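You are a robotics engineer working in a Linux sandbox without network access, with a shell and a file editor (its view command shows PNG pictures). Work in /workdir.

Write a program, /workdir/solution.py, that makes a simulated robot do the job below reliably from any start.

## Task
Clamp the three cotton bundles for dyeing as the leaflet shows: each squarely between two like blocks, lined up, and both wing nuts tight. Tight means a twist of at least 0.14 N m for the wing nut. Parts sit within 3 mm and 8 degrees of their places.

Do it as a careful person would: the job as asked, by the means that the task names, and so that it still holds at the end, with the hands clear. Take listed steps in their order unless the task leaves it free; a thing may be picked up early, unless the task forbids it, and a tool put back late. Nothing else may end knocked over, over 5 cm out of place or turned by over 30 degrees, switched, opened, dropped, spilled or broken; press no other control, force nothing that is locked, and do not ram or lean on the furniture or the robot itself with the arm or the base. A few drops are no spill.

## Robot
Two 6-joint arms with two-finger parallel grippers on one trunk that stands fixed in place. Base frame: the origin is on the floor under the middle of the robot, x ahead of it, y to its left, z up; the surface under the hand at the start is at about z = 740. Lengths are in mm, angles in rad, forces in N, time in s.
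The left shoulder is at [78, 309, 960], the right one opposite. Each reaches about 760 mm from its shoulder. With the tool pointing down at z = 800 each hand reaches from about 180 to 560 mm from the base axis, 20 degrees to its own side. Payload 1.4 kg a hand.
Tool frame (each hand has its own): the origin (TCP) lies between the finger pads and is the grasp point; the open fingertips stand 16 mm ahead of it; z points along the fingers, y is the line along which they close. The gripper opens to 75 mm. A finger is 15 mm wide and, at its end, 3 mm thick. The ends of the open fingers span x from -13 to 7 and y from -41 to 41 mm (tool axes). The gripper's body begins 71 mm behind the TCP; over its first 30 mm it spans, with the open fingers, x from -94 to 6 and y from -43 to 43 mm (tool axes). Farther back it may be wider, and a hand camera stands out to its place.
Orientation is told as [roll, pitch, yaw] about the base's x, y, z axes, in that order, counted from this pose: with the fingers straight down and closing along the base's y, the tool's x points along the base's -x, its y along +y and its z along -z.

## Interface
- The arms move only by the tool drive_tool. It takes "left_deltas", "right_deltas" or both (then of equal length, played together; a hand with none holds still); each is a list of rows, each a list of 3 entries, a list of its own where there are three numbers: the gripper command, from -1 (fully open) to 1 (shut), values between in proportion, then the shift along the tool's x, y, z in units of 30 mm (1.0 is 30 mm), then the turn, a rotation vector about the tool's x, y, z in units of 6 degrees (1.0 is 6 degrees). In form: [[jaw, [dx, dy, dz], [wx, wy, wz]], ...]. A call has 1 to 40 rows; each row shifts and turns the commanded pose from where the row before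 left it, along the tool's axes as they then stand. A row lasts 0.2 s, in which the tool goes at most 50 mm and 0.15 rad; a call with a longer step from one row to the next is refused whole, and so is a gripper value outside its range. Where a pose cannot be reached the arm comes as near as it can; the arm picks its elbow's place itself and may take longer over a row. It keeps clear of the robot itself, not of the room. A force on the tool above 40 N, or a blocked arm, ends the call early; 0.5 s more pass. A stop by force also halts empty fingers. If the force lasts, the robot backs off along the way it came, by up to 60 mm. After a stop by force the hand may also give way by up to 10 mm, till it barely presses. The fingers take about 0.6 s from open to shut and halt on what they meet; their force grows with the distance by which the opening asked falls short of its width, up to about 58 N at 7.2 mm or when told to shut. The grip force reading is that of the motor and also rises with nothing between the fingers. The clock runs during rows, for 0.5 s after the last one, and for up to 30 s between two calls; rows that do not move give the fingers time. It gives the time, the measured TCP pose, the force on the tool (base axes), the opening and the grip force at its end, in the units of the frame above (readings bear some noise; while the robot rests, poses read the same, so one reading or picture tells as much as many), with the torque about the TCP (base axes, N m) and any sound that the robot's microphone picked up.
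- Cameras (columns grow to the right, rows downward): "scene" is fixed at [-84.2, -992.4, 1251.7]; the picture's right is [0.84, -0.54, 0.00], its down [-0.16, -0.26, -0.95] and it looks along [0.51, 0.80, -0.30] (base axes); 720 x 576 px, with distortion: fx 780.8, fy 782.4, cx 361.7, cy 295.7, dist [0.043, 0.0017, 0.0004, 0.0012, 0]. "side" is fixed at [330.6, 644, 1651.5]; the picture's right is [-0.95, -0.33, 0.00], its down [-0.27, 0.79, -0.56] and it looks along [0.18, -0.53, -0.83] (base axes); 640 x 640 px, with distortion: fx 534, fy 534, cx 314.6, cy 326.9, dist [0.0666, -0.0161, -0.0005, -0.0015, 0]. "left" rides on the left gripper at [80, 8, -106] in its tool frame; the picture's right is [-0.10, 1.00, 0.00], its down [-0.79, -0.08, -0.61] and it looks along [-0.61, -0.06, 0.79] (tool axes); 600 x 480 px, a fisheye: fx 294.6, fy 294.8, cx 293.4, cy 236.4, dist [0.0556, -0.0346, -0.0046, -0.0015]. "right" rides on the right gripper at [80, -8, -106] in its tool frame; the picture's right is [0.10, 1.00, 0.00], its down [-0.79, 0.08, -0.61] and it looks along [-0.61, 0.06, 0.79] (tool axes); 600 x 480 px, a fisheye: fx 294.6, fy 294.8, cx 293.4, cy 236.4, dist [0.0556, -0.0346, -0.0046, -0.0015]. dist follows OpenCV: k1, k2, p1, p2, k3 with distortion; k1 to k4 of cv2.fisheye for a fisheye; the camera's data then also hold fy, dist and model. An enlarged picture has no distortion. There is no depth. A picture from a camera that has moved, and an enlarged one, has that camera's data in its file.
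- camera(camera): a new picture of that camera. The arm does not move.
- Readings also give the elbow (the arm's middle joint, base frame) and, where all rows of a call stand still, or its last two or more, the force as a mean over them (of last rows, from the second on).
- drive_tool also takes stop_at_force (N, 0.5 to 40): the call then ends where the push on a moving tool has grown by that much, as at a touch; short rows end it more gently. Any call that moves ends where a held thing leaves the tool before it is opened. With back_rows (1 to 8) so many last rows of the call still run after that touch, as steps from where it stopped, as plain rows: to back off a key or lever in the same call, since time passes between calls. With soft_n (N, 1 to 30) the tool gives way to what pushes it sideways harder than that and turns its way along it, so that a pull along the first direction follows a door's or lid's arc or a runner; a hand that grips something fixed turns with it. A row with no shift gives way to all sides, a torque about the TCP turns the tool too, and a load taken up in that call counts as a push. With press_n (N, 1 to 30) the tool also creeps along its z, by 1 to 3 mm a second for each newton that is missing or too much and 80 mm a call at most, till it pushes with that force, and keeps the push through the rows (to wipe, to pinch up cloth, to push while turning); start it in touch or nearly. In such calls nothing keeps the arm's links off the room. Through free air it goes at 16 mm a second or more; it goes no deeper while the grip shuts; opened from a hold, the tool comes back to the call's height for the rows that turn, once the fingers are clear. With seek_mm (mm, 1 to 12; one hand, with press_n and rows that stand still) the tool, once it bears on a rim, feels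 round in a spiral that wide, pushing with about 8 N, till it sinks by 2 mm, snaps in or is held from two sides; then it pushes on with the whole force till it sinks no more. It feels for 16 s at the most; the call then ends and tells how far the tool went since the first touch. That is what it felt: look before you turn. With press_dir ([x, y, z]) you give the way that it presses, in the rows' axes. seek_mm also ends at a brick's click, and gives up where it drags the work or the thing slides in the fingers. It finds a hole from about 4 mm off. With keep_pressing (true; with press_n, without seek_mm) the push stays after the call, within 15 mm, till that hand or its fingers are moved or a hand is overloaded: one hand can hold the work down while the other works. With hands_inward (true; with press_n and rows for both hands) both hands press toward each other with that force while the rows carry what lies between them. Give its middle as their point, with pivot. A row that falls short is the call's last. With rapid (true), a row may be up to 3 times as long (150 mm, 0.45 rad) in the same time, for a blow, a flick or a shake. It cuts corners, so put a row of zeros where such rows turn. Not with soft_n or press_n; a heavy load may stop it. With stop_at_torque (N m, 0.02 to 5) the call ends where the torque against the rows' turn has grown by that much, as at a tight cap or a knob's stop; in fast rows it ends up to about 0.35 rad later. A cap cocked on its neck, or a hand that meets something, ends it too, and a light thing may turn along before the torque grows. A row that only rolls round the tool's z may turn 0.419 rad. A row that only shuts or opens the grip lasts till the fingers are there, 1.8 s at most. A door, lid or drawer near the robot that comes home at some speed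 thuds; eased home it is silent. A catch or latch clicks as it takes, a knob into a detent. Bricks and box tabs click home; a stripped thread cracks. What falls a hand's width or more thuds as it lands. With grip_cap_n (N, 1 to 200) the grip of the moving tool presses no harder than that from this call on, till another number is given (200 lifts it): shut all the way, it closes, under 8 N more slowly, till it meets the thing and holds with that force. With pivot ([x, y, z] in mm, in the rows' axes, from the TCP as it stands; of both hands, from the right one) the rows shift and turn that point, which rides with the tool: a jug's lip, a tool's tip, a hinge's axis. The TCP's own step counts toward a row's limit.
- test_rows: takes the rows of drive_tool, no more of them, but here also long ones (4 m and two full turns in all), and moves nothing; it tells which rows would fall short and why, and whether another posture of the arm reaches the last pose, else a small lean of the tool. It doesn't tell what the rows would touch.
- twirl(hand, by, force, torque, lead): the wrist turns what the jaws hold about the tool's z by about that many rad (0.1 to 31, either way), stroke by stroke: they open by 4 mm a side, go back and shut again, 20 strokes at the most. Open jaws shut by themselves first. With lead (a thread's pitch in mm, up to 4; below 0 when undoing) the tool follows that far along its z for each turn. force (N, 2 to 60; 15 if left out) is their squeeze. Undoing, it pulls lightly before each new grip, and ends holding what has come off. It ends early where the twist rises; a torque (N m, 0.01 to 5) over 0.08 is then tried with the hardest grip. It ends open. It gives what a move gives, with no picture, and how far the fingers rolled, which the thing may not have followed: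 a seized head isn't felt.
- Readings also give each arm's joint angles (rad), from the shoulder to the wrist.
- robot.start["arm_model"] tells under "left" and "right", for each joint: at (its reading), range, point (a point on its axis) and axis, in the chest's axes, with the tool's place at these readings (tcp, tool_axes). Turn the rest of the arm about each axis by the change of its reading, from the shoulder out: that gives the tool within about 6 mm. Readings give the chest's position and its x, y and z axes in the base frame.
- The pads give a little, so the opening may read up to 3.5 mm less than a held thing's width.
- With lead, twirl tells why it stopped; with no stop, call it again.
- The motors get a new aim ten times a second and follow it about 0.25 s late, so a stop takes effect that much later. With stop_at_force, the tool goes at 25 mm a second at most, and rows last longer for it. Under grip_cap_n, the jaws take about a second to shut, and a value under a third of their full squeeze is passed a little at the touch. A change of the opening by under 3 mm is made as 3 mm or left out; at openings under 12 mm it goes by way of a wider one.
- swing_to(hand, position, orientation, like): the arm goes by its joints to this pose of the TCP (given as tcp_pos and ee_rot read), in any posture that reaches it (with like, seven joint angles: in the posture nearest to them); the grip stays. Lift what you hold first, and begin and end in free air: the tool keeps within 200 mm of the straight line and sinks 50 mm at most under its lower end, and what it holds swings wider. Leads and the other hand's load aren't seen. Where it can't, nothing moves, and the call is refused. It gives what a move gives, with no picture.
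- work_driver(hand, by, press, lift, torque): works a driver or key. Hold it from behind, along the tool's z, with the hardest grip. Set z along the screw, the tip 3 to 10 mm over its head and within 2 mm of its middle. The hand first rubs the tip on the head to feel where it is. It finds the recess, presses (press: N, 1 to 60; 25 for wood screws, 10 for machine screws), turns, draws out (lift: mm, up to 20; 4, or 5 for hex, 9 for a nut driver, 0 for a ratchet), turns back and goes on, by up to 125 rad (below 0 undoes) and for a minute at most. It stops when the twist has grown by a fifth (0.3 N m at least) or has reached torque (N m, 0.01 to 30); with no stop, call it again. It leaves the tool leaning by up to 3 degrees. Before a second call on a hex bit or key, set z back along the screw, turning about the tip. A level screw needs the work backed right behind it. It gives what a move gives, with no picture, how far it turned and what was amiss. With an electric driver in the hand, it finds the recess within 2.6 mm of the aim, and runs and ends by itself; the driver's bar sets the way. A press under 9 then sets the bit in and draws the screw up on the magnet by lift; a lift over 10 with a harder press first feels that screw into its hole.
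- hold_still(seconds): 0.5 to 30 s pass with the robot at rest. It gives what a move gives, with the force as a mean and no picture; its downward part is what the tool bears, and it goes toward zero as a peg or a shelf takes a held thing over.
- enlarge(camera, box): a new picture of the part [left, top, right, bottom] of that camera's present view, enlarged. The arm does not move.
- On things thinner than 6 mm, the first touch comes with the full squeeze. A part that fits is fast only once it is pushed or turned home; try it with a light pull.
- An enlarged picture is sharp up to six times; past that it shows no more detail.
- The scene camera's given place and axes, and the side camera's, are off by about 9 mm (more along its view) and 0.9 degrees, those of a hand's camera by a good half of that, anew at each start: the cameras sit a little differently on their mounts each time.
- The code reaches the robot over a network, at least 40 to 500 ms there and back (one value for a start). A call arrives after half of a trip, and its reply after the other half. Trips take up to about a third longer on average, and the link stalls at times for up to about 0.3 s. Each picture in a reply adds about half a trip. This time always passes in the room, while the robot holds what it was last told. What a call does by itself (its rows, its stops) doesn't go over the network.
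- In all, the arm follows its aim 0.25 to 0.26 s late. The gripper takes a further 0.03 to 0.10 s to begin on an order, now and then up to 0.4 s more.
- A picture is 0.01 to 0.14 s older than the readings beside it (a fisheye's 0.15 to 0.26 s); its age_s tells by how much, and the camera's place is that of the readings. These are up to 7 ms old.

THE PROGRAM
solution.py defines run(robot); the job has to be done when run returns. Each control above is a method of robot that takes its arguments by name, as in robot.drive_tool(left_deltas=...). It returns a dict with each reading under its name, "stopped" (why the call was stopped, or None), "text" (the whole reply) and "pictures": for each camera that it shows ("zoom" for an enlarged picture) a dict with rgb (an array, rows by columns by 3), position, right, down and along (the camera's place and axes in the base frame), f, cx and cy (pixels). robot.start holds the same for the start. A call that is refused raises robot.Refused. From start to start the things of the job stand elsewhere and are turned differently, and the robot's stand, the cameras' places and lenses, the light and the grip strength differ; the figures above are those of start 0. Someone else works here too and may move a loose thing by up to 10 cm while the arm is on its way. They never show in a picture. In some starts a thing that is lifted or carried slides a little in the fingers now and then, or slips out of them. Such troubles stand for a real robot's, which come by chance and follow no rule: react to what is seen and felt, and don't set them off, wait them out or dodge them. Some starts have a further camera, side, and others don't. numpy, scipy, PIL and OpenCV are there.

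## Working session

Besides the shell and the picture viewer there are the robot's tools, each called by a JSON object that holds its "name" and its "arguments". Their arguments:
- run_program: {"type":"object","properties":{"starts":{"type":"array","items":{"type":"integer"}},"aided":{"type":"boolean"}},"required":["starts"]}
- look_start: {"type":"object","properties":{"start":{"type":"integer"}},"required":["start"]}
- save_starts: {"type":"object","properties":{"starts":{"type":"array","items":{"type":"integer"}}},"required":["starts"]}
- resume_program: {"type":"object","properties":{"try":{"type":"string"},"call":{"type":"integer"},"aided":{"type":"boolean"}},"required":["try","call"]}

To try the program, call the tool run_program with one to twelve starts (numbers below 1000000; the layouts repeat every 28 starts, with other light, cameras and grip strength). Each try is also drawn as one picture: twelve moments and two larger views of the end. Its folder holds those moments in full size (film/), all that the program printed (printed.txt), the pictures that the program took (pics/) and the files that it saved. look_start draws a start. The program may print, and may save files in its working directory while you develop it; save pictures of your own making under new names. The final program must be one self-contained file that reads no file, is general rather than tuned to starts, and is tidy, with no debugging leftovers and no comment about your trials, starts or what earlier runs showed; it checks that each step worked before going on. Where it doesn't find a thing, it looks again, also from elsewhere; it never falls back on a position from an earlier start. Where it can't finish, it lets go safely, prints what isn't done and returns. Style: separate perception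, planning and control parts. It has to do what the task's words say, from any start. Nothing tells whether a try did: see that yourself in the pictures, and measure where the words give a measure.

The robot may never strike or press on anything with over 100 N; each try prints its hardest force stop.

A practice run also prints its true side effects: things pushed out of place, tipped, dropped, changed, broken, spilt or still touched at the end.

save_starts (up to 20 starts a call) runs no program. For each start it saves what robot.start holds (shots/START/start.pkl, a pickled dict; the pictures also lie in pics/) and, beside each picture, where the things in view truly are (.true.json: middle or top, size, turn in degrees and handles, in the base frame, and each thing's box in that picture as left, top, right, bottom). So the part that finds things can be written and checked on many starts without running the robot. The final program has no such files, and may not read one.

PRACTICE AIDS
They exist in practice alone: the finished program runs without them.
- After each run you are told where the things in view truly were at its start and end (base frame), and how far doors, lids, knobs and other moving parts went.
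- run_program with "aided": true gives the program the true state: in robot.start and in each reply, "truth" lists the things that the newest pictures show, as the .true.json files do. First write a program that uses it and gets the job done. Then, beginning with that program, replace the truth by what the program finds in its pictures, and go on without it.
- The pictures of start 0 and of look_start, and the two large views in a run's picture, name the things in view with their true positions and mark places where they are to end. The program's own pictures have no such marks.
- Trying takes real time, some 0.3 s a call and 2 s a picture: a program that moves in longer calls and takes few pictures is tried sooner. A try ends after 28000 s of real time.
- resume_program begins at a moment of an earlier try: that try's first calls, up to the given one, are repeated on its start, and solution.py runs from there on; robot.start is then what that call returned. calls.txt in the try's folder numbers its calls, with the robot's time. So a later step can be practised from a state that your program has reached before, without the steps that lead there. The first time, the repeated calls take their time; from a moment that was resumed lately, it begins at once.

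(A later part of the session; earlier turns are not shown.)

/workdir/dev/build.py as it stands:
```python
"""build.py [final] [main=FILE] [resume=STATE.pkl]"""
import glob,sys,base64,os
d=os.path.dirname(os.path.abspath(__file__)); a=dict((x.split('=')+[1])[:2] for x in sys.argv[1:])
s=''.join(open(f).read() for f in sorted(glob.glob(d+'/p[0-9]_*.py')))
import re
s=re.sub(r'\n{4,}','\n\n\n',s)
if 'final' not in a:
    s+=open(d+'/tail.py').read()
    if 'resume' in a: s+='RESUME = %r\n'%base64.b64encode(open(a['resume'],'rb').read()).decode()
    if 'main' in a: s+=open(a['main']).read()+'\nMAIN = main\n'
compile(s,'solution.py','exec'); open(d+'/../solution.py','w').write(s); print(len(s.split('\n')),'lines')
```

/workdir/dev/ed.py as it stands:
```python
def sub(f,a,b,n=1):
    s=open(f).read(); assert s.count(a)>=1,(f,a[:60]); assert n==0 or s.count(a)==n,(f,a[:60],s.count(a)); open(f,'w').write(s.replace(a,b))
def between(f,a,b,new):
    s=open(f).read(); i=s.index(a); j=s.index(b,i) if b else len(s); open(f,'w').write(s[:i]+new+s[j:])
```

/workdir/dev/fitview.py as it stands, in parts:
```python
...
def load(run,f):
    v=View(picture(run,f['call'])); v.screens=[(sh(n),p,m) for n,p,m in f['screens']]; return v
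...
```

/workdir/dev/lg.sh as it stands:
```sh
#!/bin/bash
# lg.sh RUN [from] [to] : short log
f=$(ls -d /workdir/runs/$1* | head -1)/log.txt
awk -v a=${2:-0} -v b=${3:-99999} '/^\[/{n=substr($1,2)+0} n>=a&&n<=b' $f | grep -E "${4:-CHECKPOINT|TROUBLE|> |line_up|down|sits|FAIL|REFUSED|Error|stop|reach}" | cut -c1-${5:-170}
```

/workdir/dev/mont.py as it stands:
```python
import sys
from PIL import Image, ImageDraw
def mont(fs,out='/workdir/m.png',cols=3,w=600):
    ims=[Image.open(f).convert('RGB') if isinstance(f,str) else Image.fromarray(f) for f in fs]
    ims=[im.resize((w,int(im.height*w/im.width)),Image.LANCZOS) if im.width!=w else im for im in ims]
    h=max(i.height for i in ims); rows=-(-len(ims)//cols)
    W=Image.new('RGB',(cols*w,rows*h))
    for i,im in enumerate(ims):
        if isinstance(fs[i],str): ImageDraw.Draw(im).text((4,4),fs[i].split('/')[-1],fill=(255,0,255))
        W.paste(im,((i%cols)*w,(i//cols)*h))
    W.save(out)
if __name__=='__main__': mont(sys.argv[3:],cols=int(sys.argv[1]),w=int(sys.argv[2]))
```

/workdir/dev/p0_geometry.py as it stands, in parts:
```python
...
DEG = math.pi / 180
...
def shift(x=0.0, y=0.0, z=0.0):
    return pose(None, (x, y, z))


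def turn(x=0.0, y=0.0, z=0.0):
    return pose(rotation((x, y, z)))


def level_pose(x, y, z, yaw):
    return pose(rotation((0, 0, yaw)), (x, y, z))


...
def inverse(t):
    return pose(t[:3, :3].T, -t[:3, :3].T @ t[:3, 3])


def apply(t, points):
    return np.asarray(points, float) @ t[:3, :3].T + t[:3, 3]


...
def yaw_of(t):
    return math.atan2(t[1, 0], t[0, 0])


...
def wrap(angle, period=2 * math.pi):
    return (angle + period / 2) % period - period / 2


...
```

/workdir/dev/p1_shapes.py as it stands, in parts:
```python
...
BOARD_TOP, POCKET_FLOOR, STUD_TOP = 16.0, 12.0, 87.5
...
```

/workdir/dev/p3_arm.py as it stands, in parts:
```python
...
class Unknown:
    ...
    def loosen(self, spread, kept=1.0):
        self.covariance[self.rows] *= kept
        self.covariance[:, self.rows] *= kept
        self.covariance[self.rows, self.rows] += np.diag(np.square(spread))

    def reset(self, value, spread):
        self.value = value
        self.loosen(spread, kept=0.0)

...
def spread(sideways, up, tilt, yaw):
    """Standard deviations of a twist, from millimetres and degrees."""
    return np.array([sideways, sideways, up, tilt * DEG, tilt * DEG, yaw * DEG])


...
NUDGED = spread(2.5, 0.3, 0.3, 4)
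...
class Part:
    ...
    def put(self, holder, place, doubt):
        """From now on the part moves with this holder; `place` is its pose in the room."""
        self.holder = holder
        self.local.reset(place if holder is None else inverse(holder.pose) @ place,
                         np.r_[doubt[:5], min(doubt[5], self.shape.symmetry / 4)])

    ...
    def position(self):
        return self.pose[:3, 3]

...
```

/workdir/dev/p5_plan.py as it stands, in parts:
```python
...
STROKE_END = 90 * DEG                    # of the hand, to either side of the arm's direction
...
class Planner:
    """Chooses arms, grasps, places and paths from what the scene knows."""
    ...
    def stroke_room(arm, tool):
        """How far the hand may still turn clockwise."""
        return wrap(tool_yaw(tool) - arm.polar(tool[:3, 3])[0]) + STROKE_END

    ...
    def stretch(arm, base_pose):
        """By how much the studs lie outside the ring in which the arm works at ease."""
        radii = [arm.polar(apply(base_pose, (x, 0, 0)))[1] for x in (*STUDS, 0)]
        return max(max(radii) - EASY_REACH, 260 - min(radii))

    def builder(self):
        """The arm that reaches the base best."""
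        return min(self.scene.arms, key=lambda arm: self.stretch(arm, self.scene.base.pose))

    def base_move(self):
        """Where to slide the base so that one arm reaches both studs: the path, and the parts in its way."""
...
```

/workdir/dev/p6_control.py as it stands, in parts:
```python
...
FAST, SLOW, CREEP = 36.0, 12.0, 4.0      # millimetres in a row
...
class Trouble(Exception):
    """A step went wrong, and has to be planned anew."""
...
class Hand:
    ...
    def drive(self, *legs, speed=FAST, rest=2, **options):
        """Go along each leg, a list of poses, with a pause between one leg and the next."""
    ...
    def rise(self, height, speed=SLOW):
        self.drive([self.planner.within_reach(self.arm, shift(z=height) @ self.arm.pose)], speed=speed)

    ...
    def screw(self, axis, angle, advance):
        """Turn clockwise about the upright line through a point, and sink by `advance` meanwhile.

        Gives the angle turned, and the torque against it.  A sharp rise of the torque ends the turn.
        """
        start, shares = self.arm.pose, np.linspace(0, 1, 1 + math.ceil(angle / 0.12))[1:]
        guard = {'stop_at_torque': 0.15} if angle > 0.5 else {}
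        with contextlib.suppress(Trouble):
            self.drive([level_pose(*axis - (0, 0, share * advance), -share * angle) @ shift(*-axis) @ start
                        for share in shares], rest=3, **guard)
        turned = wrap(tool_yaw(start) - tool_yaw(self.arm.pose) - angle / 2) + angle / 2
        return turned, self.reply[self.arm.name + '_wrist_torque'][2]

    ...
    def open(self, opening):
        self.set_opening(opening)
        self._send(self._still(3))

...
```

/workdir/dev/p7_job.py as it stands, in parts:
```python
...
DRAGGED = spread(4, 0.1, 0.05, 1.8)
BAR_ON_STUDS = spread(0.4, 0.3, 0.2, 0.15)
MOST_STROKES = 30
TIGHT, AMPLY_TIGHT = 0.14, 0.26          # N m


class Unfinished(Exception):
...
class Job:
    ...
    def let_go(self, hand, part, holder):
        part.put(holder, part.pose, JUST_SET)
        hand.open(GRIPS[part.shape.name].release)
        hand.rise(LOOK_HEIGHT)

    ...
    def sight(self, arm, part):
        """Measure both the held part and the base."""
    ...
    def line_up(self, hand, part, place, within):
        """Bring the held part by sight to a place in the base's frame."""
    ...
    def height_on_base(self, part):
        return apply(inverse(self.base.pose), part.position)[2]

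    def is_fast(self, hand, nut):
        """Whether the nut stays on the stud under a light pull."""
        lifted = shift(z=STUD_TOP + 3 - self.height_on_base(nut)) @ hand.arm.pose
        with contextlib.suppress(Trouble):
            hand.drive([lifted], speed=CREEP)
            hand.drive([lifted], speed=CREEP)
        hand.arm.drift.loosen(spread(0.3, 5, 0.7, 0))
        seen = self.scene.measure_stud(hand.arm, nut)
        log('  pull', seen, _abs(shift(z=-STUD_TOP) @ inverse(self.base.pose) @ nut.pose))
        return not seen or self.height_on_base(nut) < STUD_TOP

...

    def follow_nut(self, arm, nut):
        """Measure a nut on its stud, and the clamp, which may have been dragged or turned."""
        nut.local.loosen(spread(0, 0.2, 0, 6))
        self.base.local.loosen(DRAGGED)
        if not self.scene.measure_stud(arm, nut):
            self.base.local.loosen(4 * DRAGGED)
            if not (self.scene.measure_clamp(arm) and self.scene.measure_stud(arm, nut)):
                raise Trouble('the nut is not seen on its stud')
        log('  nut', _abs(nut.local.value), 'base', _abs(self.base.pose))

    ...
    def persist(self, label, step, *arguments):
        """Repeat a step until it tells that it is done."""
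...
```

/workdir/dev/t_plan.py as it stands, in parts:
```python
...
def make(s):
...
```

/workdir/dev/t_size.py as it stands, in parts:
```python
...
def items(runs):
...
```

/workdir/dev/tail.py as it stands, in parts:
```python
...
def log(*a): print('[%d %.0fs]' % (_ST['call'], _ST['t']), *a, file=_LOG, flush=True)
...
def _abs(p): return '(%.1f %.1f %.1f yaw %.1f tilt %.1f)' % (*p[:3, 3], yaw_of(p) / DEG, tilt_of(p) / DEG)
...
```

```bash
cd /workdir/dev; ./lg.sh 032_start13 343 353 "." 200; ./lg.sh 032_start16 372 380 "." 200;  ./lg.sh 032_start7 340 352 "." 200; ./lg.sh 032_start13 0 25 "base|drive" 150 | tail -12
```

```text
[343 641s]   measure #438 bar 9 OK sup 0.83 shown 0.38 d 146 (-0.9 0.1 0.5|-0.1 0.1 -0.0) onbase est (0.2 0.5 63.9 yaw 179.8 tilt 0.1) true (0.6 0.8 64.0 yaw 0.0 tilt 0.0) 0
[343 641s]   measure #439 base 10 OK sup 0.97 shown 0.08 d 208 (-0.4 0.1 -0.1|0.1 0.1 0.0) err [ 2.9 -0.9  0.3] -0.7
[344 641s]   measure #440 bar 9 OK sup 0.68 shown 0.18 d 146 (1.0 -0.2 -0.4|0.2 0.1 0.0) onbase est (0.2 0.5 63.9 yaw 179.8 tilt 0.1) true (0.6 0.8 64.0 yaw 0.0 tilt 0.0) 0
[344 641s]   measure #441 base 10 OK sup 0.90 shown 0.03 d 208 (-0.1 -0.1 -0.0|-0.0 0.1 -0.0) err [ 2.7 -0.6  0.3] -0.7
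[344 641s]   measure #442 nut 11 OK sup 0.86 shown 0.87 d 151 (-0.0 0.4 0.2|0.1 -0.0 0.2) onbase est (-128.9 -0.1 98.8 yaw -103.2 tilt 0.1) true (-128.2 0.5 100.0 yaw -103.0 tilt 0.0) 0
[344 641s]   line_up (-0.1 1.1 -0.7|0.0 -0.1 0.1)
[345 645s] drive_tool left 6  [324.1, 410.3, 846.4] F [0.93, -0.15, 11.39] T [-0.02, 0.04, 0.01] w 34.5 58.1 
[346 649s] drive_tool left 14 {'stop_at_torque': 0.15} [323.1, 411.9, 842.8] F [-0.18, 0.26, 2.64] T [-0.05, -0.03, 0.02] w 34.5 58.2 
[347 654s] drive_tool left 19 {'stop_at_torque': 0.15} [324.6, 414.8, 842.0] F [-0.88, -0.45, 3.26] T [-0.12, 0.15, 0.01] w 34.5 58.1 
[348 654s]   measure #443 bar 9 OK sup 0.90 shown 0.39 d 268 (1.0 1.7 -2.6|0.2 -1.0 -0.2) onbase est (0.2 0.5 63.9 yaw 179.8 tilt 0.1) true (0.6 0.8 64.0 yaw 0.0 tilt 0.0) 0
[348 654s]   measure #444 base 10 OK sup 0.98 shown 0.22 d 302 (0.6 1.0 0.0|0.3 -0.2 0.2) err [ 3.3 -0.5  0.3] -0.6
[349 654s]   measure #445 bar 9 OK sup 0.74 shown 0.24 d 270 (-1.7 0.7 -3.0|0.0 -0.5 0.1) onbase est (0.3 0.5 63.9 yaw 179.8 tilt 0.1) true (0.6 0.8 64.0 yaw 0.0 tilt 0.0) 0
[349 654s]   measure #446 base 10 FAIL sup 0.00 shown 0.02 d 303 (0.0 0.0 0.0|0.0 0.0 0.0) 
[349 654s]   measure #447 nut 11 OK sup 0.88 shown 0.87 d 151 (0.1 0.5 0.2|0.9 -0.3 0.8) onbase est (-130.3 0.5 83.0 yaw 77.6 tilt 0.8) true (-129.6 0.2 82.0 yaw 78.0 tilt 0.0) 0
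[349 654s]   pressed (-130.3 0.5 -4.5 yaw 77.6 tilt 0.8)
[350 657s] drive_tool left 4  [324.3, 414.4, 846.5] F [1.51, -0.13, -4.37] T [0.05, 0.06, 0.04] w 34.5 58.1 
[351 659s] drive_tool left 3  [323.5, 414.1, 848.9] F [-0.04, -0.63, -4.04] T [0.03, 0.07, -0.03] w 34.5 58.3 
[352 659s]   measure #449 bar 9 OK sup 0.83 shown 0.21 d 273 (0.4 3.7 -3.8|1.9 -4.0 -0.7) onbase est (-0.6 0.2 63.3 yaw 179.9 tilt 3.5) true (1.4 0.2 67.0 yaw 0.0 tilt 0.0) 1
[352 659s]   measure #450 base 10 FAIL sup 0.00 shown 0.02 d 309 (0.0 0.0 0.0|0.0 0.0 0.0) 
[352 659s]   measure #451 nut 11 OK sup 0.87 shown 0.87 d 152 (-0.0 0.1 -0.1|0.9 0.2 0.3) onbase est (-131.0 0.2 91.9 yaw 78.0 tilt 1.6) true (-128.8 -0.4 88.3 yaw 77.0 tilt 0.0) 1
[352 659s]   pull True (-131.0 0.2 4.4 yaw 78.0 tilt 1.6)
[353 663s] drive_tool left 8  [322.9, 413.9, 869.4] F [0.8, -0.39, -4.77] T [0.05, 0.12, -0.02] w 34.5 58.0 
[372 604s] drive_tool right 7  [438.8, 35.1, 849.1] F [-3.03, -2.42, -1.09] T [0.03, -0.1, 0.0] w 34.5 52.9 
[373 607s] drive_tool right 14 {'stop_at_torque': 0.15} [435.4, 34.2, 849.1] F [-1.85, -0.88, 3.46] T [-0.05, -0.15, 0.06] w 34.5 52.9 
[374 612s] drive_tool right 19 {'stop_at_torque': 0.15} [435.0, 39.2, 847.7] F [-1.06, 0.46, 4.7] T [-0.31, 0.23, 0.08] w 34.5 52.7 
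[375 612s]   measure #440 bar 9 OK sup 0.81 shown 0.34 d 140 (6.8 1.0 -1.9|1.2 -0.3 0.2) onbase est (0.4 -0.0 63.6 yaw -179.9 tilt 0.3) true (1.0 -0.3 64.0 yaw -179.0 tilt 0.0) 0
[375 612s]   measure #442 base 10 OK sup 0.87 shown 0.07 d 197 (7.7 2.0 -0.1|0.4 -0.2 -0.8) err [ 0.1 -5.9 -0.1] -0.7
[376 612s]   measure #443 bar 9 OK sup 0.71 shown 0.12 d 138 (0.2 1.4 0.4|0.7 0.1 0.6) onbase est (0.4 -0.0 63.7 yaw -179.9 tilt 0.3) true (1.0 -0.3 64.0 yaw -180.0 tilt 0.0) 0
[376 612s]   measure #444 base 10 FAIL sup 0.00 shown 0.02 d 197 (0.0 0.0 0.0|0.0 0.0 0.0) 
[376 612s]   measure #445 nut 11 OK sup 0.84 shown 0.87 d 145 (-0.2 0.1 -0.1|0.9 0.8 -0.1) onbase est (129.0 -0.9 82.6 yaw 117.5 tilt 1.0) true (130.5 0.2 82.0 yaw -62.0 tilt 0.0) 0
[376 612s]   pressed (129.0 -0.9 -4.9 yaw 117.5 tilt 1.0)
[377 615s] drive_tool right 4  [434.3, 38.3, 851.0] F [-3.56, -2.31, -3.76] T [-0.04, 0.09, 0.02] w 34.5 53.0 
[378 616s] drive_tool right 4  [434.2, 38.4, 853.8] F [2.8, 2.66, -2.92] T [-0.02, 0.12, -0.08] w 34.5 53.1 
[379 616s]   measure #446 bar 9 OK sup 0.56 shown 0.11 d 146 (-1.1 -2.8 -1.4|-1.6 0.4 0.2) onbase est (0.4 -0.0 63.7 yaw -179.9 tilt 0.3) true (0.0 0.0 66.0 yaw -180.0 tilt 0.0) 1
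[379 616s]   measure #447 base 10 FAIL sup 0.00 shown 0.01 d 203 (0.0 0.0 0.0|0.0 0.0 0.0) 
[379 616s]   measure #448 nut 11 OK sup 0.85 shown 0.87 d 145 (-0.0 -0.2 -0.0|-0.4 0.2 0.1) onbase est (129.2 -4.2 88.3 yaw 116.9 tilt 1.1) true (129.5 0.5 86.3 yaw -63.0 tilt 0.0) 1
[379 616s]   pull True (129.2 -4.2 0.8 yaw 116.9 tilt 1.1)
[380 619s] drive_tool right 8  [434.7, 38.4, 874.7] F [-3.26, -2.02, -4.26] T [-0.07, 0.05, -0.01] w 34.5 53.3 
[340 608s]   measure #363 bar 9 OK sup 0.79 shown 0.31 d 270 (-0.1 0.3 1.0|-0.1 -0.1 -0.0) onbase est (0.6 -0.2 64.3 yaw 0.0 tilt 0.1) true (1.0 0.2 64.0 yaw 180.0 tilt 0.0) 0
[340 608s]   measure #364 base 10 OK sup 0.73 shown 0.04 d 307 (0.0 0.0 0.0|-0.0 0.0 -0.1) err [-3.1  2.7  0.3] 0.3
[340 608s]   measure #365 nut 11 OK sup 0.88 shown 0.85 d 148 (0.1 0.5 0.5|-0.1 -0.3 0.2) onbase est (-130.1 0.1 98.8 yaw 72.2 tilt 0.1) true (-130.5 0.7 99.3 yaw -108.0 tilt 0.0) 1
[340 608s]   line_up (0.1 0.2 -0.7|-0.0 -0.1 0.3)
[341 612s] drive_tool left 6  [414.1, 79.7, 849.7] F [0.51, -0.28, 7.33] T [0.07, 0.05, 0.03] w 34.3 56.5 
[342 616s] drive_tool left 14 {'stop_at_torque': 0.15} [410.1, 82.2, 849.5] F [-1.06, 0.42, 11.16] T [0.11, 0.02, 0.01] w 34.3 55.4 
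[343 621s] drive_tool left 19 {'stop_at_torque': 0.15} [411.8, 86.1, 842.4] F [-2.67, 1.61, 2.21] T [-0.12, -0.17, 0.03] w 34.3 56.2 
[344 621s]   measure #366 bar 9 OK sup 0.84 shown 0.33 d 131 (6.1 -1.4 0.3|0.4 -0.5 -0.5) onbase est (0.6 -0.2 64.3 yaw 0.0 tilt 0.1) true (1.2 -0.7 64.0 yaw 180.0 tilt 0.0) 0
[344 621s]   measure #368 base 10 OK sup 0.97 shown 0.07 d 190 (-6.1 1.0 0.0|0.3 0.2 0.1) err [-3.4 -0.7  0.3] 0.3
[345 621s]   measure #369 bar 9 OK sup 0.95 shown 0.12 d 130 (0.4 -0.5 -0.5|0.4 0.1 0.1) onbase est (0.7 -0.3 64.3 yaw 0.0 tilt 0.1) true (1.2 -0.7 64.0 yaw 180.0 tilt 0.0) 0
[345 621s]   measure #370 base 10 FAIL sup 0.00 shown 0.01 d 191 (0.0 0.0 0.0|0.0 0.0 0.0) 
[345 621s]   measure #371 nut 11 OK sup 0.80 shown 0.86 d 147 (-0.0 0.8 0.7|0.7 0.6 -0.5) onbase est (-129.9 0.5 82.2 yaw -108.3 tilt 1.1) true (-130.3 -0.3 82.0 yaw 72.0 tilt 0.0) 0
[345 621s]   pressed (-129.9 0.5 -5.3 yaw -108.3 tilt 1.1)
[346 625s] drive_tool left 5  [412.0, 85.8, 846.4] F [-0.71, 0.88, -4.39] T [-0.1, -0.06, 0.05] w 34.3 56.4 
[347 627s] drive_tool left 4  [412.6, 86.1, 849.7] F [-1.01, 0.95, -4.63] T [-0.08, -0.06, 0.06] w 34.3 55.7 
[348 627s]   measure #372 bar 9 OK sup 0.61 shown 0.12 d 138 (-1.5 2.9 -0.5|1.4 0.8 0.1) onbase est (0.7 -0.2 64.3 yaw 0.0 tilt 0.1) true (1.2 -0.7 67.0 yaw 180.0 tilt 0.0) 1
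[348 627s]   measure #373 base 10 FAIL sup 0.00 shown 0.01 d 197 (0.0 0.0 0.0|0.0 0.0 0.0) 
[348 627s]   measure #374 nut 11 OK sup 0.83 shown 0.86 d 148 (0.0 -0.1 -0.0|-0.6 -0.2 0.0) onbase est (-129.3 -2.0 87.5 yaw -108.2 tilt 2.2) true (-129.1 -1.1 88.3 yaw 71.0 tilt 0.0) 1
[348 627s]   pull True (-129.3 -2.0 0.0 yaw -108.2 tilt 2.2)
[349 630s] drive_tool left 8  [412.4, 86.8, 871.0] F [0.41, -0.01, -4.59] T [-0.09, -0.05, -0.02] w 34.3 56.2 
[350 638s] drive_tool left 34  [410.6, 74.5, 884.3] F [-0.7, 0.48, 0.49] T [-0.03, 0.04, 0.02] w 34.3 55.7 
[351 638s]   measure #375 bar 9 FAIL sup 0.21 shown 0.48 d 284 (0.6 -2.8 3.7|-0.6 -0.3 -0.7) 
[351 638s]   measure #376 base 10 FAIL sup 0.35 shown 0.35 d 321 (-7.6 -4.5 -1.7|-3.7 -0.3 1.8) 
[352 638s]   measure #377 bar 9 FAIL sup 0.18 shown 0.39 d 280 (-4.6 5.2 1.4|-0.4 0.5 0.8) 
[352 638s]   measure #378 base 10 FAIL sup 0.13 shown 0.09 d 322 (-3.9 5.0 -1.9|0.1 -0.3 -0.4) 
[352 638s]   measure #380 nut 11 OK sup 0.85 shown 0.86 d 150 (-0.0 -3.4 -0.1|-13.5 0.0 -0.3) onbase est (-130.0 -0.3 121.9 yaw 71.5 tilt 14.0) true (-123.8 14.8 122.3 yaw -112.0 tilt 0.0) 14
[352 638s] TROUBLE in start_nut the base is not where it was
[352 638s] TROUBLE in fill the base is not where it was
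[352 638s] > recover
[352 638s] > set_down nut11 
[13 32s]   measure #36 base 10 OK sup 0.94 shown 0.47 d 292 (-0.4 1.4 0.5|-0.2 0.5 -0.1) err [ 5.5 -0.6  0. ] -0.5
[14 38s] drive_tool right 17  [378.6, -178.4, 924.4] F [-0.38, -0.01, 0.78] T [0.03, 0.02, 0.01] w 75.0 0.0 
[16 43s] drive_tool right 12  [491.3, -134.4, 905.8] F [1.72, 1.02, 0.49] T [0.04, 0.0, 0.0] w 75.0 0.1 
[18 48s] drive_tool right 18  [444.4, -399.1, 925.9] F [1.98, -0.59, 0.66] T [-0.01, -0.01, -0.03] w 75.0 0.0 
[19 48s] CHECKPOINT position_base 
[19 48s] > slide_base 
[20 54s] drive_tool left 14  [278.1, 375.0, 851.4] F [-0.1, 0.28, 1.02] T [0.03, 0.01, -0.02] w 40.0 0.0 
[21 54s]   measure #47 base 10 OK sup 0.93 shown 1.00 d 281 (-0.9 -0.5 -1.0|-0.4 0.4 -0.0) err [5.4 0.4 0. ] -0.7
[22 59s] drive_tool left 6  [278.7, 376.5, 802.8] F [-0.32, -0.43, 0.72] T [0.01, 0.05, -0.02] w 40.0 0.1 
[23 61s] drive_tool left 6 {'grip_cap_n': 55} [278.3, 376.8, 802.9] F [-0.2, 0.18, 0.32] T [-0.11, -0.07, 0.01] w 5.1 57.9 
[24 64s] drive_tool left 7  [321.1, 414.4, 804.6] F [-0.93, -1.16, -1.18] T [0.09, 0.07, -0.02] w 5.1 57.7 
[25 66s] drive_tool left 3  [321.3, 414.4, 804.9] F [-0.06, -0.26, -0.97] T [0.02, 0.0, 0.0] w 40.0 0.1 
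```

```bash
cd /workdir/dev; export OMP_NUM_THREADS=1 OPENBLAS_NUM_THREADS=1; python - <<'E'
from ed import *
between('p7_job.py',"    def is_fast(self","    def follow_nut(",'''    def is_on_stud(self, hand, nut):
        """Whether the pressed nut has sunk over the stud's tip, allowing for the give of the arm."""
        give = max(0.0, hand.reply[hand.arm.name + '_force'][2]) / ARM_STIFFNESS
        self.base.local.loosen(DRAGGED)
        self.sight(hand.arm, nut)
        log('  pressed', _abs(shift(z=-STUD_TOP) @ inverse(self.base.pose) @ nut.pose), 'give %.1f' % give)
        return self.height_on_base(nut) + give < STUD_TOP - 2

    def start_nut(self, nut, slot):
        """Set the held nut on its stud and give it its first half turn."""
        hand, tip = self.hands[nut.holder], shift(slot.place[0, 3], 0, STUD_TOP)
        for _ in range(4):
            room = self.planner.stroke_room(hand.arm, self.base.pose @ tip @ inverse(nut.local.value))
            place = tip @ turn(z=2 * STROKE_END - room)
            self.line_up(hand, nut, shift(z=30) @ place, 6)
            self.line_up(hand, nut, shift(z=12) @ place, 0.6)
            with contextlib.suppress(Trouble):
                hand.drive([self.base.pose @ shift(z=-2.5) @ place @ inverse(nut.local.value)], speed=CREEP)
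            turned = sum(hand.screw(nut.position, angle * DEG, advance)[0] for angle, advance in ((60, 0.5), (50, 3), (70, 1)))
            if self.is_on_stud(hand, nut) and not FORCE_UNDO.pop():
                break
            hand.screw(nut.position, -turned - 15 * DEG, -3)
            hand.rise(25, CREEP)
        else:
            raise Trouble('the nut does not go on the stud')
        on_base = inverse(self.base.pose) @ nut.pose
        self.let_go(hand, nut, self.base)
        nut.local.reset(level_pose(tip[0, 3], 0, on_base[2, 3], yaw_of(on_base)), spread(0.2, 1.5, 0.5, 4))

''')
sub('p7_job.py',"MOST_STROKES = 30\n","MOST_STROKES = 30\nARM_STIFFNESS = 4.6                      # N to a millimetre of bending that the readings do not show\nFORCE_UNDO=[0]*20+[1]\n")
sub('p6_control.py',"1 + math.ceil(angle / 0.12))[1:]","1 + math.ceil(abs(angle) / 0.12))[1:]")
E
cat > m_nuts.py <<'E'
def main(job):
    for slot in job.slots[-2:]:
        if slot.part is None: job.persist(slot.label,job.fill,slot)
    for slot in job.slots[-2:]: job.persist(slot.label,job.tighten,slot)
E
python build.py main=m_nuts.py resume=../runs/032_start16/state_0323.pkl;  ./lg.sh 032_start11 320 9999 "TROUBLE|> (recover|slide|relay)|sits|pull|pressed|twist|Error|stopped|CHECKPOINT" 150 | head -60
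```

```text
2054 lines
[344 592s]   pressed (-126.5 -0.7 -6.2 yaw -65.0 tilt 1.3)
[347 596s]   pull True (-128.2 0.6 -3.8 yaw -65.2 tilt 1.0)
[350 601s] CHECKPOINT fill wing nut by the triangle blocks
[377 643s]   pressed (129.9 -0.2 -5.8 yaw -31.9 tilt 1.0)
[380 648s]   pull True (128.5 -1.7 -7.9 yaw -32.3 tilt 0.8)
[383 653s] CHECKPOINT tighten wing nut by the round blocks
[497 939s]   twist 0.12 along 0.5
[499 942s]   twist 0.14 along 0.7
[501 944s]   twist 0.21 along 0.8
[503 947s]   twist 0.24 along 1.1
[505 950s]   twist 0.22 along 4.5
[507 954s] CHECKPOINT tighten wing nut by the triangle blocks
[634 1255s]   twist 0.12 along -0.6
[636 1258s]   twist 0.12 along -0.2
[638 1261s]   twist 0.18 along -0.2
[640 1264s]   twist 0.17 along 0.8
[642 1267s]   twist 0.17 along 0.6
[649 1282s]   twist 0.21 along 0.3
[651 1284s]   twist 0.22 along 0.4
[653 1287s]   twist 0.28 along 2.3
[657 1297s] CHECKPOINT end
```

{"name": "resume_program", "arguments": {"try": "032_start16", "call": 323, "aided": true}}

```text
start 16: the program ran to its end; ended at 1260 s after 327 calls; force stops 0; side effects: none; picture: runs/033_start16/film.png
truly, at the start (base frame, mm): dye clamp base middle [407.0, 151.0, 784.0], turned -75.0 degrees; round resist block middle [296.0, 253.0, 748.0], turned -99.0 degrees; round resist block middle [460.0, 444.0, 748.0], turned -107.0 degrees; folded cotton bundle middle [468.0, -59.0, 750.0], turned -38.0 degrees; square resist block middle [310.0, 347.0, 748.0], turned -100.0 degrees; square resist block middle [432.0, 558.0, 748.0], turned -124.0 degrees; folded cotton bundle middle [394.0, -169.0, 750.0], turned -118.0 degrees; triangle resist block middle [349.0, 481.0, 748.0], turned -73.0 degrees; triangle resist block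 middle [385.0, 371.0, 748.0], turned 3.0 degrees; folded cotton bundle middle [370.0, -302.0, 750.0], turned -113.0 degrees; clamp bar middle [575.0, 74.0, 746.0], turned 103.0 degrees; wing nut middle [318.0, -29.0, 750.0], turned -179.0 degrees; wing nut middle [307.0, -160.0, 750.0], turned -45.0 degrees
truly, at the end (base frame, mm): dye clamp base middle [402.0, 147.0, 784.0], turned -79.0 degrees; round resist block middle [387.0, 221.0, 796.0], turned 16.0 degrees; round resist block middle [386.0, 221.0, 760.0], turned -173.0 degrees; folded cotton bundle middle [387.0, 221.0, 778.0], turned -79.0 degrees; square resist block middle [400.0, 146.0, 796.0], turned -169.0 degrees; square resist block middle [402.0, 147.0, 760.0], turned -169.0 degrees; folded cotton bundle middle [417.0, 72.0, 778.0], turned -79.0 degrees; triangle resist block middle [410.0, 66.0, 796.0], turned 162.0 degrees; triangle resist block middle [418.0, 73.0, 760.0], turned -79.0 degrees; folded cotton bundle middle [401.0, 147.0, 778.0], turned -79.0 degrees; clamp bar middle [401.0, 147.0, 810.0], turned 102.0 degrees; wing nut middle [376.0, 274.0, 826.0], turned -52.0 degrees; wing nut middle [427.0, 19.0, 826.0], turned -40.0 degrees; dye clamp leaflet middle [774.0, 179.0, 873.0], turned -86.0 degrees
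calls 650 sim 1260.2 cpu 56 missing []
```

```bash
cd /workdir/dev; ./lg.sh 033 0 372 "drive|pressed|line_up|TROU" 150; ./lg.sh 033 372 9999 "TROUBLE|> (recover|slide|relay)|sits|pull|pressed|twist|Error|stopped|CHECKPOINT" 150 | head -60
```

```text
[324 521s] drive_tool right 30  [322.5, -424.5, 945.3] F [-0.2, 0.17, 0.88] T [-0.01, 0.0, 0.02] w 74.6 0.1 
[325 525s] drive_tool left 17  [317.5, -22.0, 809.9] F [-1.15, 1.6, 0.19] T [-0.01, 0.01, 0.0] w 58.1 0.0 
[328 528s] drive_tool left 7  [318.4, -28.7, 761.0] F [-0.39, 0.37, 0.66] T [0.05, 0.02, -0.01] w 58.1 0.0 
[329 530s] drive_tool left 6 {'grip_cap_n': 200} [318.6, -28.8, 760.5] F [-0.87, 1.0, 0.81] T [0.02, -0.02, -0.01] w 34.5 53.1 
[330 532s] drive_tool left 6  [317.9, -28.4, 804.2] F [-0.01, -0.2, -1.22] T [0.01, 0.0, -0.02] w 34.5 52.6 
[332 541s] drive_tool left 35  [372.1, 276.0, 878.7] F [0.03, 0.59, 0.31] T [0.02, -0.02, -0.02] w 34.5 53.3 
[334 541s]   line_up (-2.1 0.6 2.0|-0.6 0.4 0.5)
[335 544s] drive_tool left 5  [375.0, 275.9, 858.0] F [-0.31, -0.16, 0.5] T [0.03, 0.02, -0.03] w 34.5 53.1 
[337 544s]   line_up (0.8 -0.0 0.0|-0.4 -0.1 0.2)
[338 546s] drive_tool left 5  [374.0, 275.2, 857.6] F [-0.27, 0.51, 0.2] T [0.0, -0.02, 0.01] w 34.5 53.5 
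[340 546s]   line_up (-0.3 -0.8 0.0|-0.1 0.1 0.1)
[341 549s] drive_tool left 5  [374.8, 275.8, 858.2] F [-0.06, 0.27, 0.55] T [-0.02, 0.02, -0.01] w 34.5 53.1 
[343 549s]   line_up (0.5 -0.3 0.9|-0.1 0.4 0.6)
[344 552s] drive_tool left 5  [374.4, 275.5, 856.8] F [0.44, 0.3, 0.38] T [0.01, -0.04, 0.04] w 34.5 52.9 
[346 552s]   line_up (-0.0 -1.2 -0.2|0.2 -0.2 -0.1)
[347 555s] drive_tool left 6  [374.2, 276.9, 842.1] F [-0.06, -0.27, 1.12] T [0.04, 0.04, 0.0] w 34.5 53.1 
[348 558s] drive_tool left 12 {'stop_at_torque': 0.15} [373.0, 275.9, 839.5] F [0.93, -0.19, -3.3] T [-0.02, 0.05, 0.02] w 34.5 53.2 
[349 561s] drive_tool left 11 {'stop_at_torque': 0.15} [372.4, 276.0, 838.7] F [-0.11, 0.73, 7.35] T [-0.17, 0.12, 0.04] w 34.5 53.6 
[350 564s] drive_tool left 14 {'stop_at_torque': 0.15} [371.6, 277.8, 839.0] F [-0.94, -0.81, 6.18] T [0.06, 0.37, 0.03] w 34.5 53.1 
[352 564s]   pressed (-129.5 -0.8 -6.0 yaw -109.9 tilt 0.5) give 1.3
[353 573s] drive_tool left 32  [372.9, 277.0, 840.4] F [-1.81, 0.11, 0.01] T [0.02, 0.01, 0.02] w 34.5 53.0 
[354 576s] drive_tool left 9  [374.5, 278.1, 864.8] F [0.16, -0.06, -1.25] T [0.0, 0.02, 0.02] w 34.5 53.1 
[355 578s] drive_tool left 10  [372.4, 278.6, 877.2] F [-0.72, 0.05, 0.08] T [0.0, 0.03, 0.03] w 34.5 52.7 
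[357 578s]   line_up (-0.8 2.0 1.8|-1.0 0.1 0.1)
[358 581s] drive_tool left 5  [373.1, 275.7, 856.1] F [-1.18, 0.49, 0.17] T [-0.02, -0.01, 0.0] w 34.5 53.0 
[360 581s]   line_up (0.0 -0.7 -1.1|0.1 0.1 -0.1)
[361 584s] drive_tool left 5  [373.4, 277.0, 858.1] F [0.03, 0.11, 0.17] T [-0.02, 0.02, 0.04] w 34.5 53.3 
[363 584s]   line_up (0.4 0.9 1.2|-0.2 -0.3 -0.0)
[364 586s] drive_tool left 5  [373.0, 276.0, 857.1] F [-0.24, 0.24, 0.8] T [0.01, 0.0, 0.0] w 34.5 52.7 
[366 586s]   line_up (-0.2 -0.4 0.0|-0.1 0.1 -0.1)
[367 589s] drive_tool left 6  [372.6, 276.4, 842.3] F [-0.44, 0.08, 0.84] T [0.05, 0.0, 0.01] w 34.5 53.0 
[368 592s] drive_tool left 12 {'stop_at_torque': 0.15} [372.5, 275.4, 839.4] F [2.31, -0.25, -0.75] T [0.01, 0.06, 0.02] w 34.5 52.9 
[369 595s] drive_tool left 11 {'stop_at_torque': 0.15} [371.6, 275.3, 838.5] F [-0.3, 0.77, 7.96] T [-0.18, 0.13, 0.03] w 34.5 53.2 
[370 599s] drive_tool left 14 {'stop_at_torque': 0.15} [370.6, 275.9, 839.0] F [-0.16, 0.09, 5.98] T [-0.01, 0.3, 0.02] w 34.5 53.3 
[372 599s]   pressed (-129.3 -0.9 -6.0 yaw -107.9 tilt 0.6) give 1.2
[372 599s]   pressed (-129.3 -0.9 -6.0 yaw -107.9 tilt 0.6) give 1.2
[374 604s] CHECKPOINT fill wing nut by the triangle blocks
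[397 647s]   pressed (126.8 0.5 -4.8 yaw 116.3 tilt 1.7) give 0.0
[399 652s] CHECKPOINT tighten wing nut by the round blocks
[522 946s]   twist 0.21 along 0.1
[524 948s]   twist 0.18 along 0.1
[526 951s]   twist 0.17 along 0.1
[528 953s]   twist 0.37 along 1.4
[530 958s] CHECKPOINT tighten wing nut by the triangle blocks
[640 1245s]   twist 0.21 along 0.4
[642 1247s]   twist 0.24 along 0.3
[644 1250s]   twist 0.23 along 0.3
[646 1253s]   twist 0.21 along 0.3
[648 1256s]   twist 0.23 along 2.8
[650 1260s] CHECKPOINT end
```

```bash
cd /workdir/dev; export OMP_NUM_THREADS=1 OPENBLAS_NUM_THREADS=1; python - <<'E'
from ed import *
sub('p7_job.py',"FORCE_UNDO=[0]*20+[1]\n","")
sub('p7_job.py'," and not FORCE_UNDO.pop()","")
E
python build.py; cat > t_bars.py <<'E'
from t_plan import *
for s in range(28):
    sc,lf=make(s); pl=Planner(sc); b=sc.base; bar=sc.bar
    if pl.stretch(pl.builder(),b.pose)>0:
        path,way=pl.base_move(); b.put(None,path[-1],NUDGED)
    out=[s,'bar',bar.position[:2].astype(int),int(wrap(yaw_of(bar.pose),math.pi)/DEG),'base',b.position[:2].astype(int),int(wrap(yaw_of(b.pose),math.pi)/DEG)]
    for a in sc.arms:
        q=apply(inverse(bar.pose),a.root); out+=[a.name[0],'along %d perp %d'%(q[0],abs(q[1]))]
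    l=lf[0] if lf else None
    out+=['leaf',l and (l['centre'][:2],l['yaw'],l['size'])]
    print(*out)
E
python t_bars.py
```

```text
2046 lines
0 bar [ 661 -140] -85 base [411 204] -67 l along 490 perp 560 r along -107 perp 612 leaf None
1 bar [585 261] -90 base [ 475 -194] -74 l along 38 perp 525 r along -561 perp 525 leaf None
2 bar [687  72] -72 base [388 144] -83 l along -410 perp 525 r along 160 perp 711 leaf None
3 bar [688 353] 72 base [423 285] -60 l along 234 perp 585 r along 808 perp 409 leaf None
4 bar [701 370] 85 base [415 172] -86 l along -114 perp 634 r along -713 perp 592 leaf None
5 bar [531 146] -81 base [361 117] 63 l along 225 perp 441 r along -366 perp 534 leaf None
6 bar [618 165] -81 base [486 227] 79 l along 220 perp 530 r along -371 perp 623 leaf None
7 bar [581 341] 86 base [445 219] 76 l along 68 perp 518 r along 667 perp 486 leaf None
8 bar [586 -15] 85 base [331  47] 84 l along 267 perp 551 r along -329 perp 499 leaf None
9 bar [570 184] -78 base [384 201] 52 l along -219 perp 474 r along 367 perp 599 leaf None
10 bar [662 233] 89 base [435 268] -68 l along -56 perp 603 r along 543 perp 592 leaf None
11 bar [565 252] -83 base [377 129] 17 l along -109 perp 495 r along 486 perp 568 leaf None
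12 bar [321 126] -80 base [463 149] 62 l along 216 perp 226 r along -374 perp 331 leaf None
13 bar [572 227] 88 base [395 304] -56 l along -55 perp 514 r along 544 perp 493 leaf None
14 bar [599 -47] 85 base [423 130] 79 l along 308 perp 561 r along -289 perp 520 leaf None
15 bar [592 117] -87 base [386 153] -75 l along -210 perp 521 r along 388 perp 553 leaf None
16 bar [575  74] -76 base [407 151] -75 l along 336 perp 450 r along -248 perp 585 leaf None
17 bar [664 343] 85 base [417 258] -63 l along 85 perp 599 r along 683 perp 557 leaf None
18 bar [638 291] 86 base [472 158] 69 l along -21 perp 577 r along -620 perp 546 leaf None
19 bar [639  -1] -81 base [435 139] 54 l along 378 perp 531 r along -215 perp 614 leaf None
20 bar [611  56] -76 base [336  69] 80 l along -370 perp 475 r along 212 perp 620 leaf None
21 bar [524  73] -90 base [363 205] -81 l along 226 perp 464 r along -373 perp 464 leaf None
22 bar [602 192] 80 base [455 234] 74 l along -12 perp 552 r along 578 perp 448 leaf None
23 bar [474 227] 5 base [400 151] 39 l along -404 perp 115 r along -466 perp 480 leaf None
24 bar [673  94] -84 base [ 440 -108] -54 l along -268 perp 588 r along 327 perp 650 leaf None
25 bar [650 165] -90 base [397 107] 89 l along -135 perp 590 r along 465 perp 590 leaf None
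26 bar [461 165] 3 base [413 333] 46 l along -393 perp 155 r along -424 perp 443 leaf None
27 bar [ 638 -119] -90 base [457 138] 67 l along -419 perp 578 r along 180 perp 578 leaf None
```

```bash
cd /workdir; cat dev/layouts.py 2>/dev/null || cat layouts.py; python - <<'E'
import json,glob
for s in range(28):
    seen={}
    for f in glob.glob(f'/workdir/shots/{s}/**/*.true.json',recursive=True):
        T=json.load(open(f)); T=T['things'] if isinstance(T,dict) else T
        for t in T:
            if 'leaflet' in t['name'] or 'clamp bar' in t['name']: seen[t['name']]=t
    print(s,[(k[-7:],v['centre'],v['yaw'],v['size']) for k,v in sorted(seen.items())])
E
```

```text
import json,glob,pickle,numpy as np
def truth(s):
    th={}
    for f in glob.glob(f'/workdir/shots/{s}/pics/*.true.json'):
        for t in json.load(open(f))['things']:
            th[(t['name'],tuple(t['centre']))]=t
    return list(th.values())
def start(s): return pickle.load(open(f'/workdir/shots/{s}/start.pkl','rb'))
if __name__=='__main__':
    S=set()
    for s in range(28):
        T=truth(s); st=start(s)
        S|=set((t['name'],tuple(t['size']),tuple(t['foot_top_z'])) for t in T)
        L=np.array(st['arm_model']['left']['point'][0][:2]);R=np.array(st['arm_model']['right']['point'][0][:2])
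        d=lambda p:(int(np.linalg.norm(p[:2]-L)),int(np.linalg.norm(p[:2]-R)))
        b=[t for t in T if 'base' in t['name']][0]; c=np.array(b['centre'][:2]); u=np.array([np.cos(np.radians(b['yaw'])),np.sin(np.radians(b['yaw']))])
        f=lambda n:[min(d(np.array(t['centre']))) for t in T if n in t['name']]
        print(s,L,'studs',d(c-130*u),d(c+130*u),'mid',d(c),'bar',[d(np.array(t['centre'])) for t in T if 'bar' in t['name']][0],'blk',max(f('block')),'bund',sorted(f('bundle')),'nut',f('nut'))
    print(S)
    for s in (0,5,9):
        m=start(s)['arm_model']['left']; print(m['range'])
0 [('amp bar', [661.0, -140.0, 746.0], 95.0, [300.0, 40.0, 12.0])]
1 [('amp bar', [585.0, 261.0, 746.0], 90.0, [300.0, 40.0, 12.0])]
2 [('amp bar', [687.0, 72.0, 746.0], -72.0, [300.0, 40.0, 12.0])]
3 [('amp bar', [688.0, 353.0, 746.0], -107.0, [300.0, 40.0, 12.0])]
4 [('amp bar', [701.0, 370.0, 746.0], 86.0, [300.0, 40.0, 12.0])]
5 [('amp bar', [531.0, 146.0, 746.0], 99.0, [300.0, 40.0, 12.0])]
6 [('amp bar', [618.0, 165.0, 746.0], 99.0, [300.0, 40.0, 12.0])]
7 [('amp bar', [581.0, 341.0, 746.0], -93.0, [300.0, 40.0, 12.0])]
8 [('amp bar', [586.0, -15.0, 746.0], 85.0, [300.0, 40.0, 12.0])]
9 [('amp bar', [570.0, 184.0, 746.0], -78.0, [300.0, 40.0, 12.0])]
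10 [('amp bar', [662.0, 233.0, 746.0], -91.0, [300.0, 40.0, 12.0])]
11 [('amp bar', [565.0, 252.0, 746.0], -83.0, [300.0, 40.0, 12.0])]
12 [('amp bar', [321.0, 126.0, 746.0], 100.0, [300.0, 40.0, 12.0])]
13 [('amp bar', [572.0, 227.0, 746.0], -92.0, [300.0, 40.0, 12.0])]
14 [('amp bar', [599.0, -47.0, 746.0], 86.0, [300.0, 40.0, 12.0])]
15 [('amp bar', [592.0, 117.0, 746.0], -87.0, [300.0, 40.0, 12.0])]
16 [('amp bar', [575.0, 74.0, 746.0], 103.0, [300.0, 40.0, 12.0])]
17 [('amp bar', [664.0, 343.0, 746.0], -94.0, [300.0, 40.0, 12.0])]
18 [('amp bar', [638.0, 291.0, 746.0], 87.0, [300.0, 40.0, 12.0])]
19 [('amp bar', [639.0, -1.0, 746.0], 98.0, [300.0, 40.0, 12.0])]
20 [('amp bar', [611.0, 56.0, 746.0], -76.0, [300.0, 40.0, 12.0])]
21 [('amp bar', [524.0, 73.0, 746.0], 90.0, [300.0, 40.0, 12.0])]
22 [('amp bar', [602.0, 192.0, 746.0], -100.0, [300.0, 40.0, 12.0])]
23 [('amp bar', [474.0, 227.0, 746.0], 6.0, [300.0, 40.0, 12.0])]
24 [('amp bar', [673.0, 94.0, 746.0], -84.0, [300.0, 40.0, 12.0])]
25 [('amp bar', [650.0, 165.0, 746.0], -90.0, [300.0, 40.0, 12.0])]
26 [('amp bar', [461.0, 165.0, 746.0], 3.0, [300.0, 40.0, 12.0])]
27 [('amp bar', [638.0, -119.0, 746.0], -90.0, [300.0, 40.0, 12.0])]
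```

```bash
cd /workdir; ls shots/4 shots/4/pics; cd dev; python - <<'E'
from mont import mont
import cv2,glob
ims=[cv2.imread(glob.glob(f'/workdir/shots/{s}/pics/*{c}.png')[0])[:,:,::-1].copy() for s,c in ((4,'scene'),(4,'left'),(24,'scene'),(24,'left'))]
mont(ims,cols=2,w=700)
E
```

```text
shots/4:
pics
start.pkl

shots/4/pics:
000_left.json
000_left.png
000_left.true.json
000_right.json
000_right.png
000_right.true.json
000_scene.json
000_scene.png
000_scene.true.json
000_side.json
000_side.png
000_side.true.json
```

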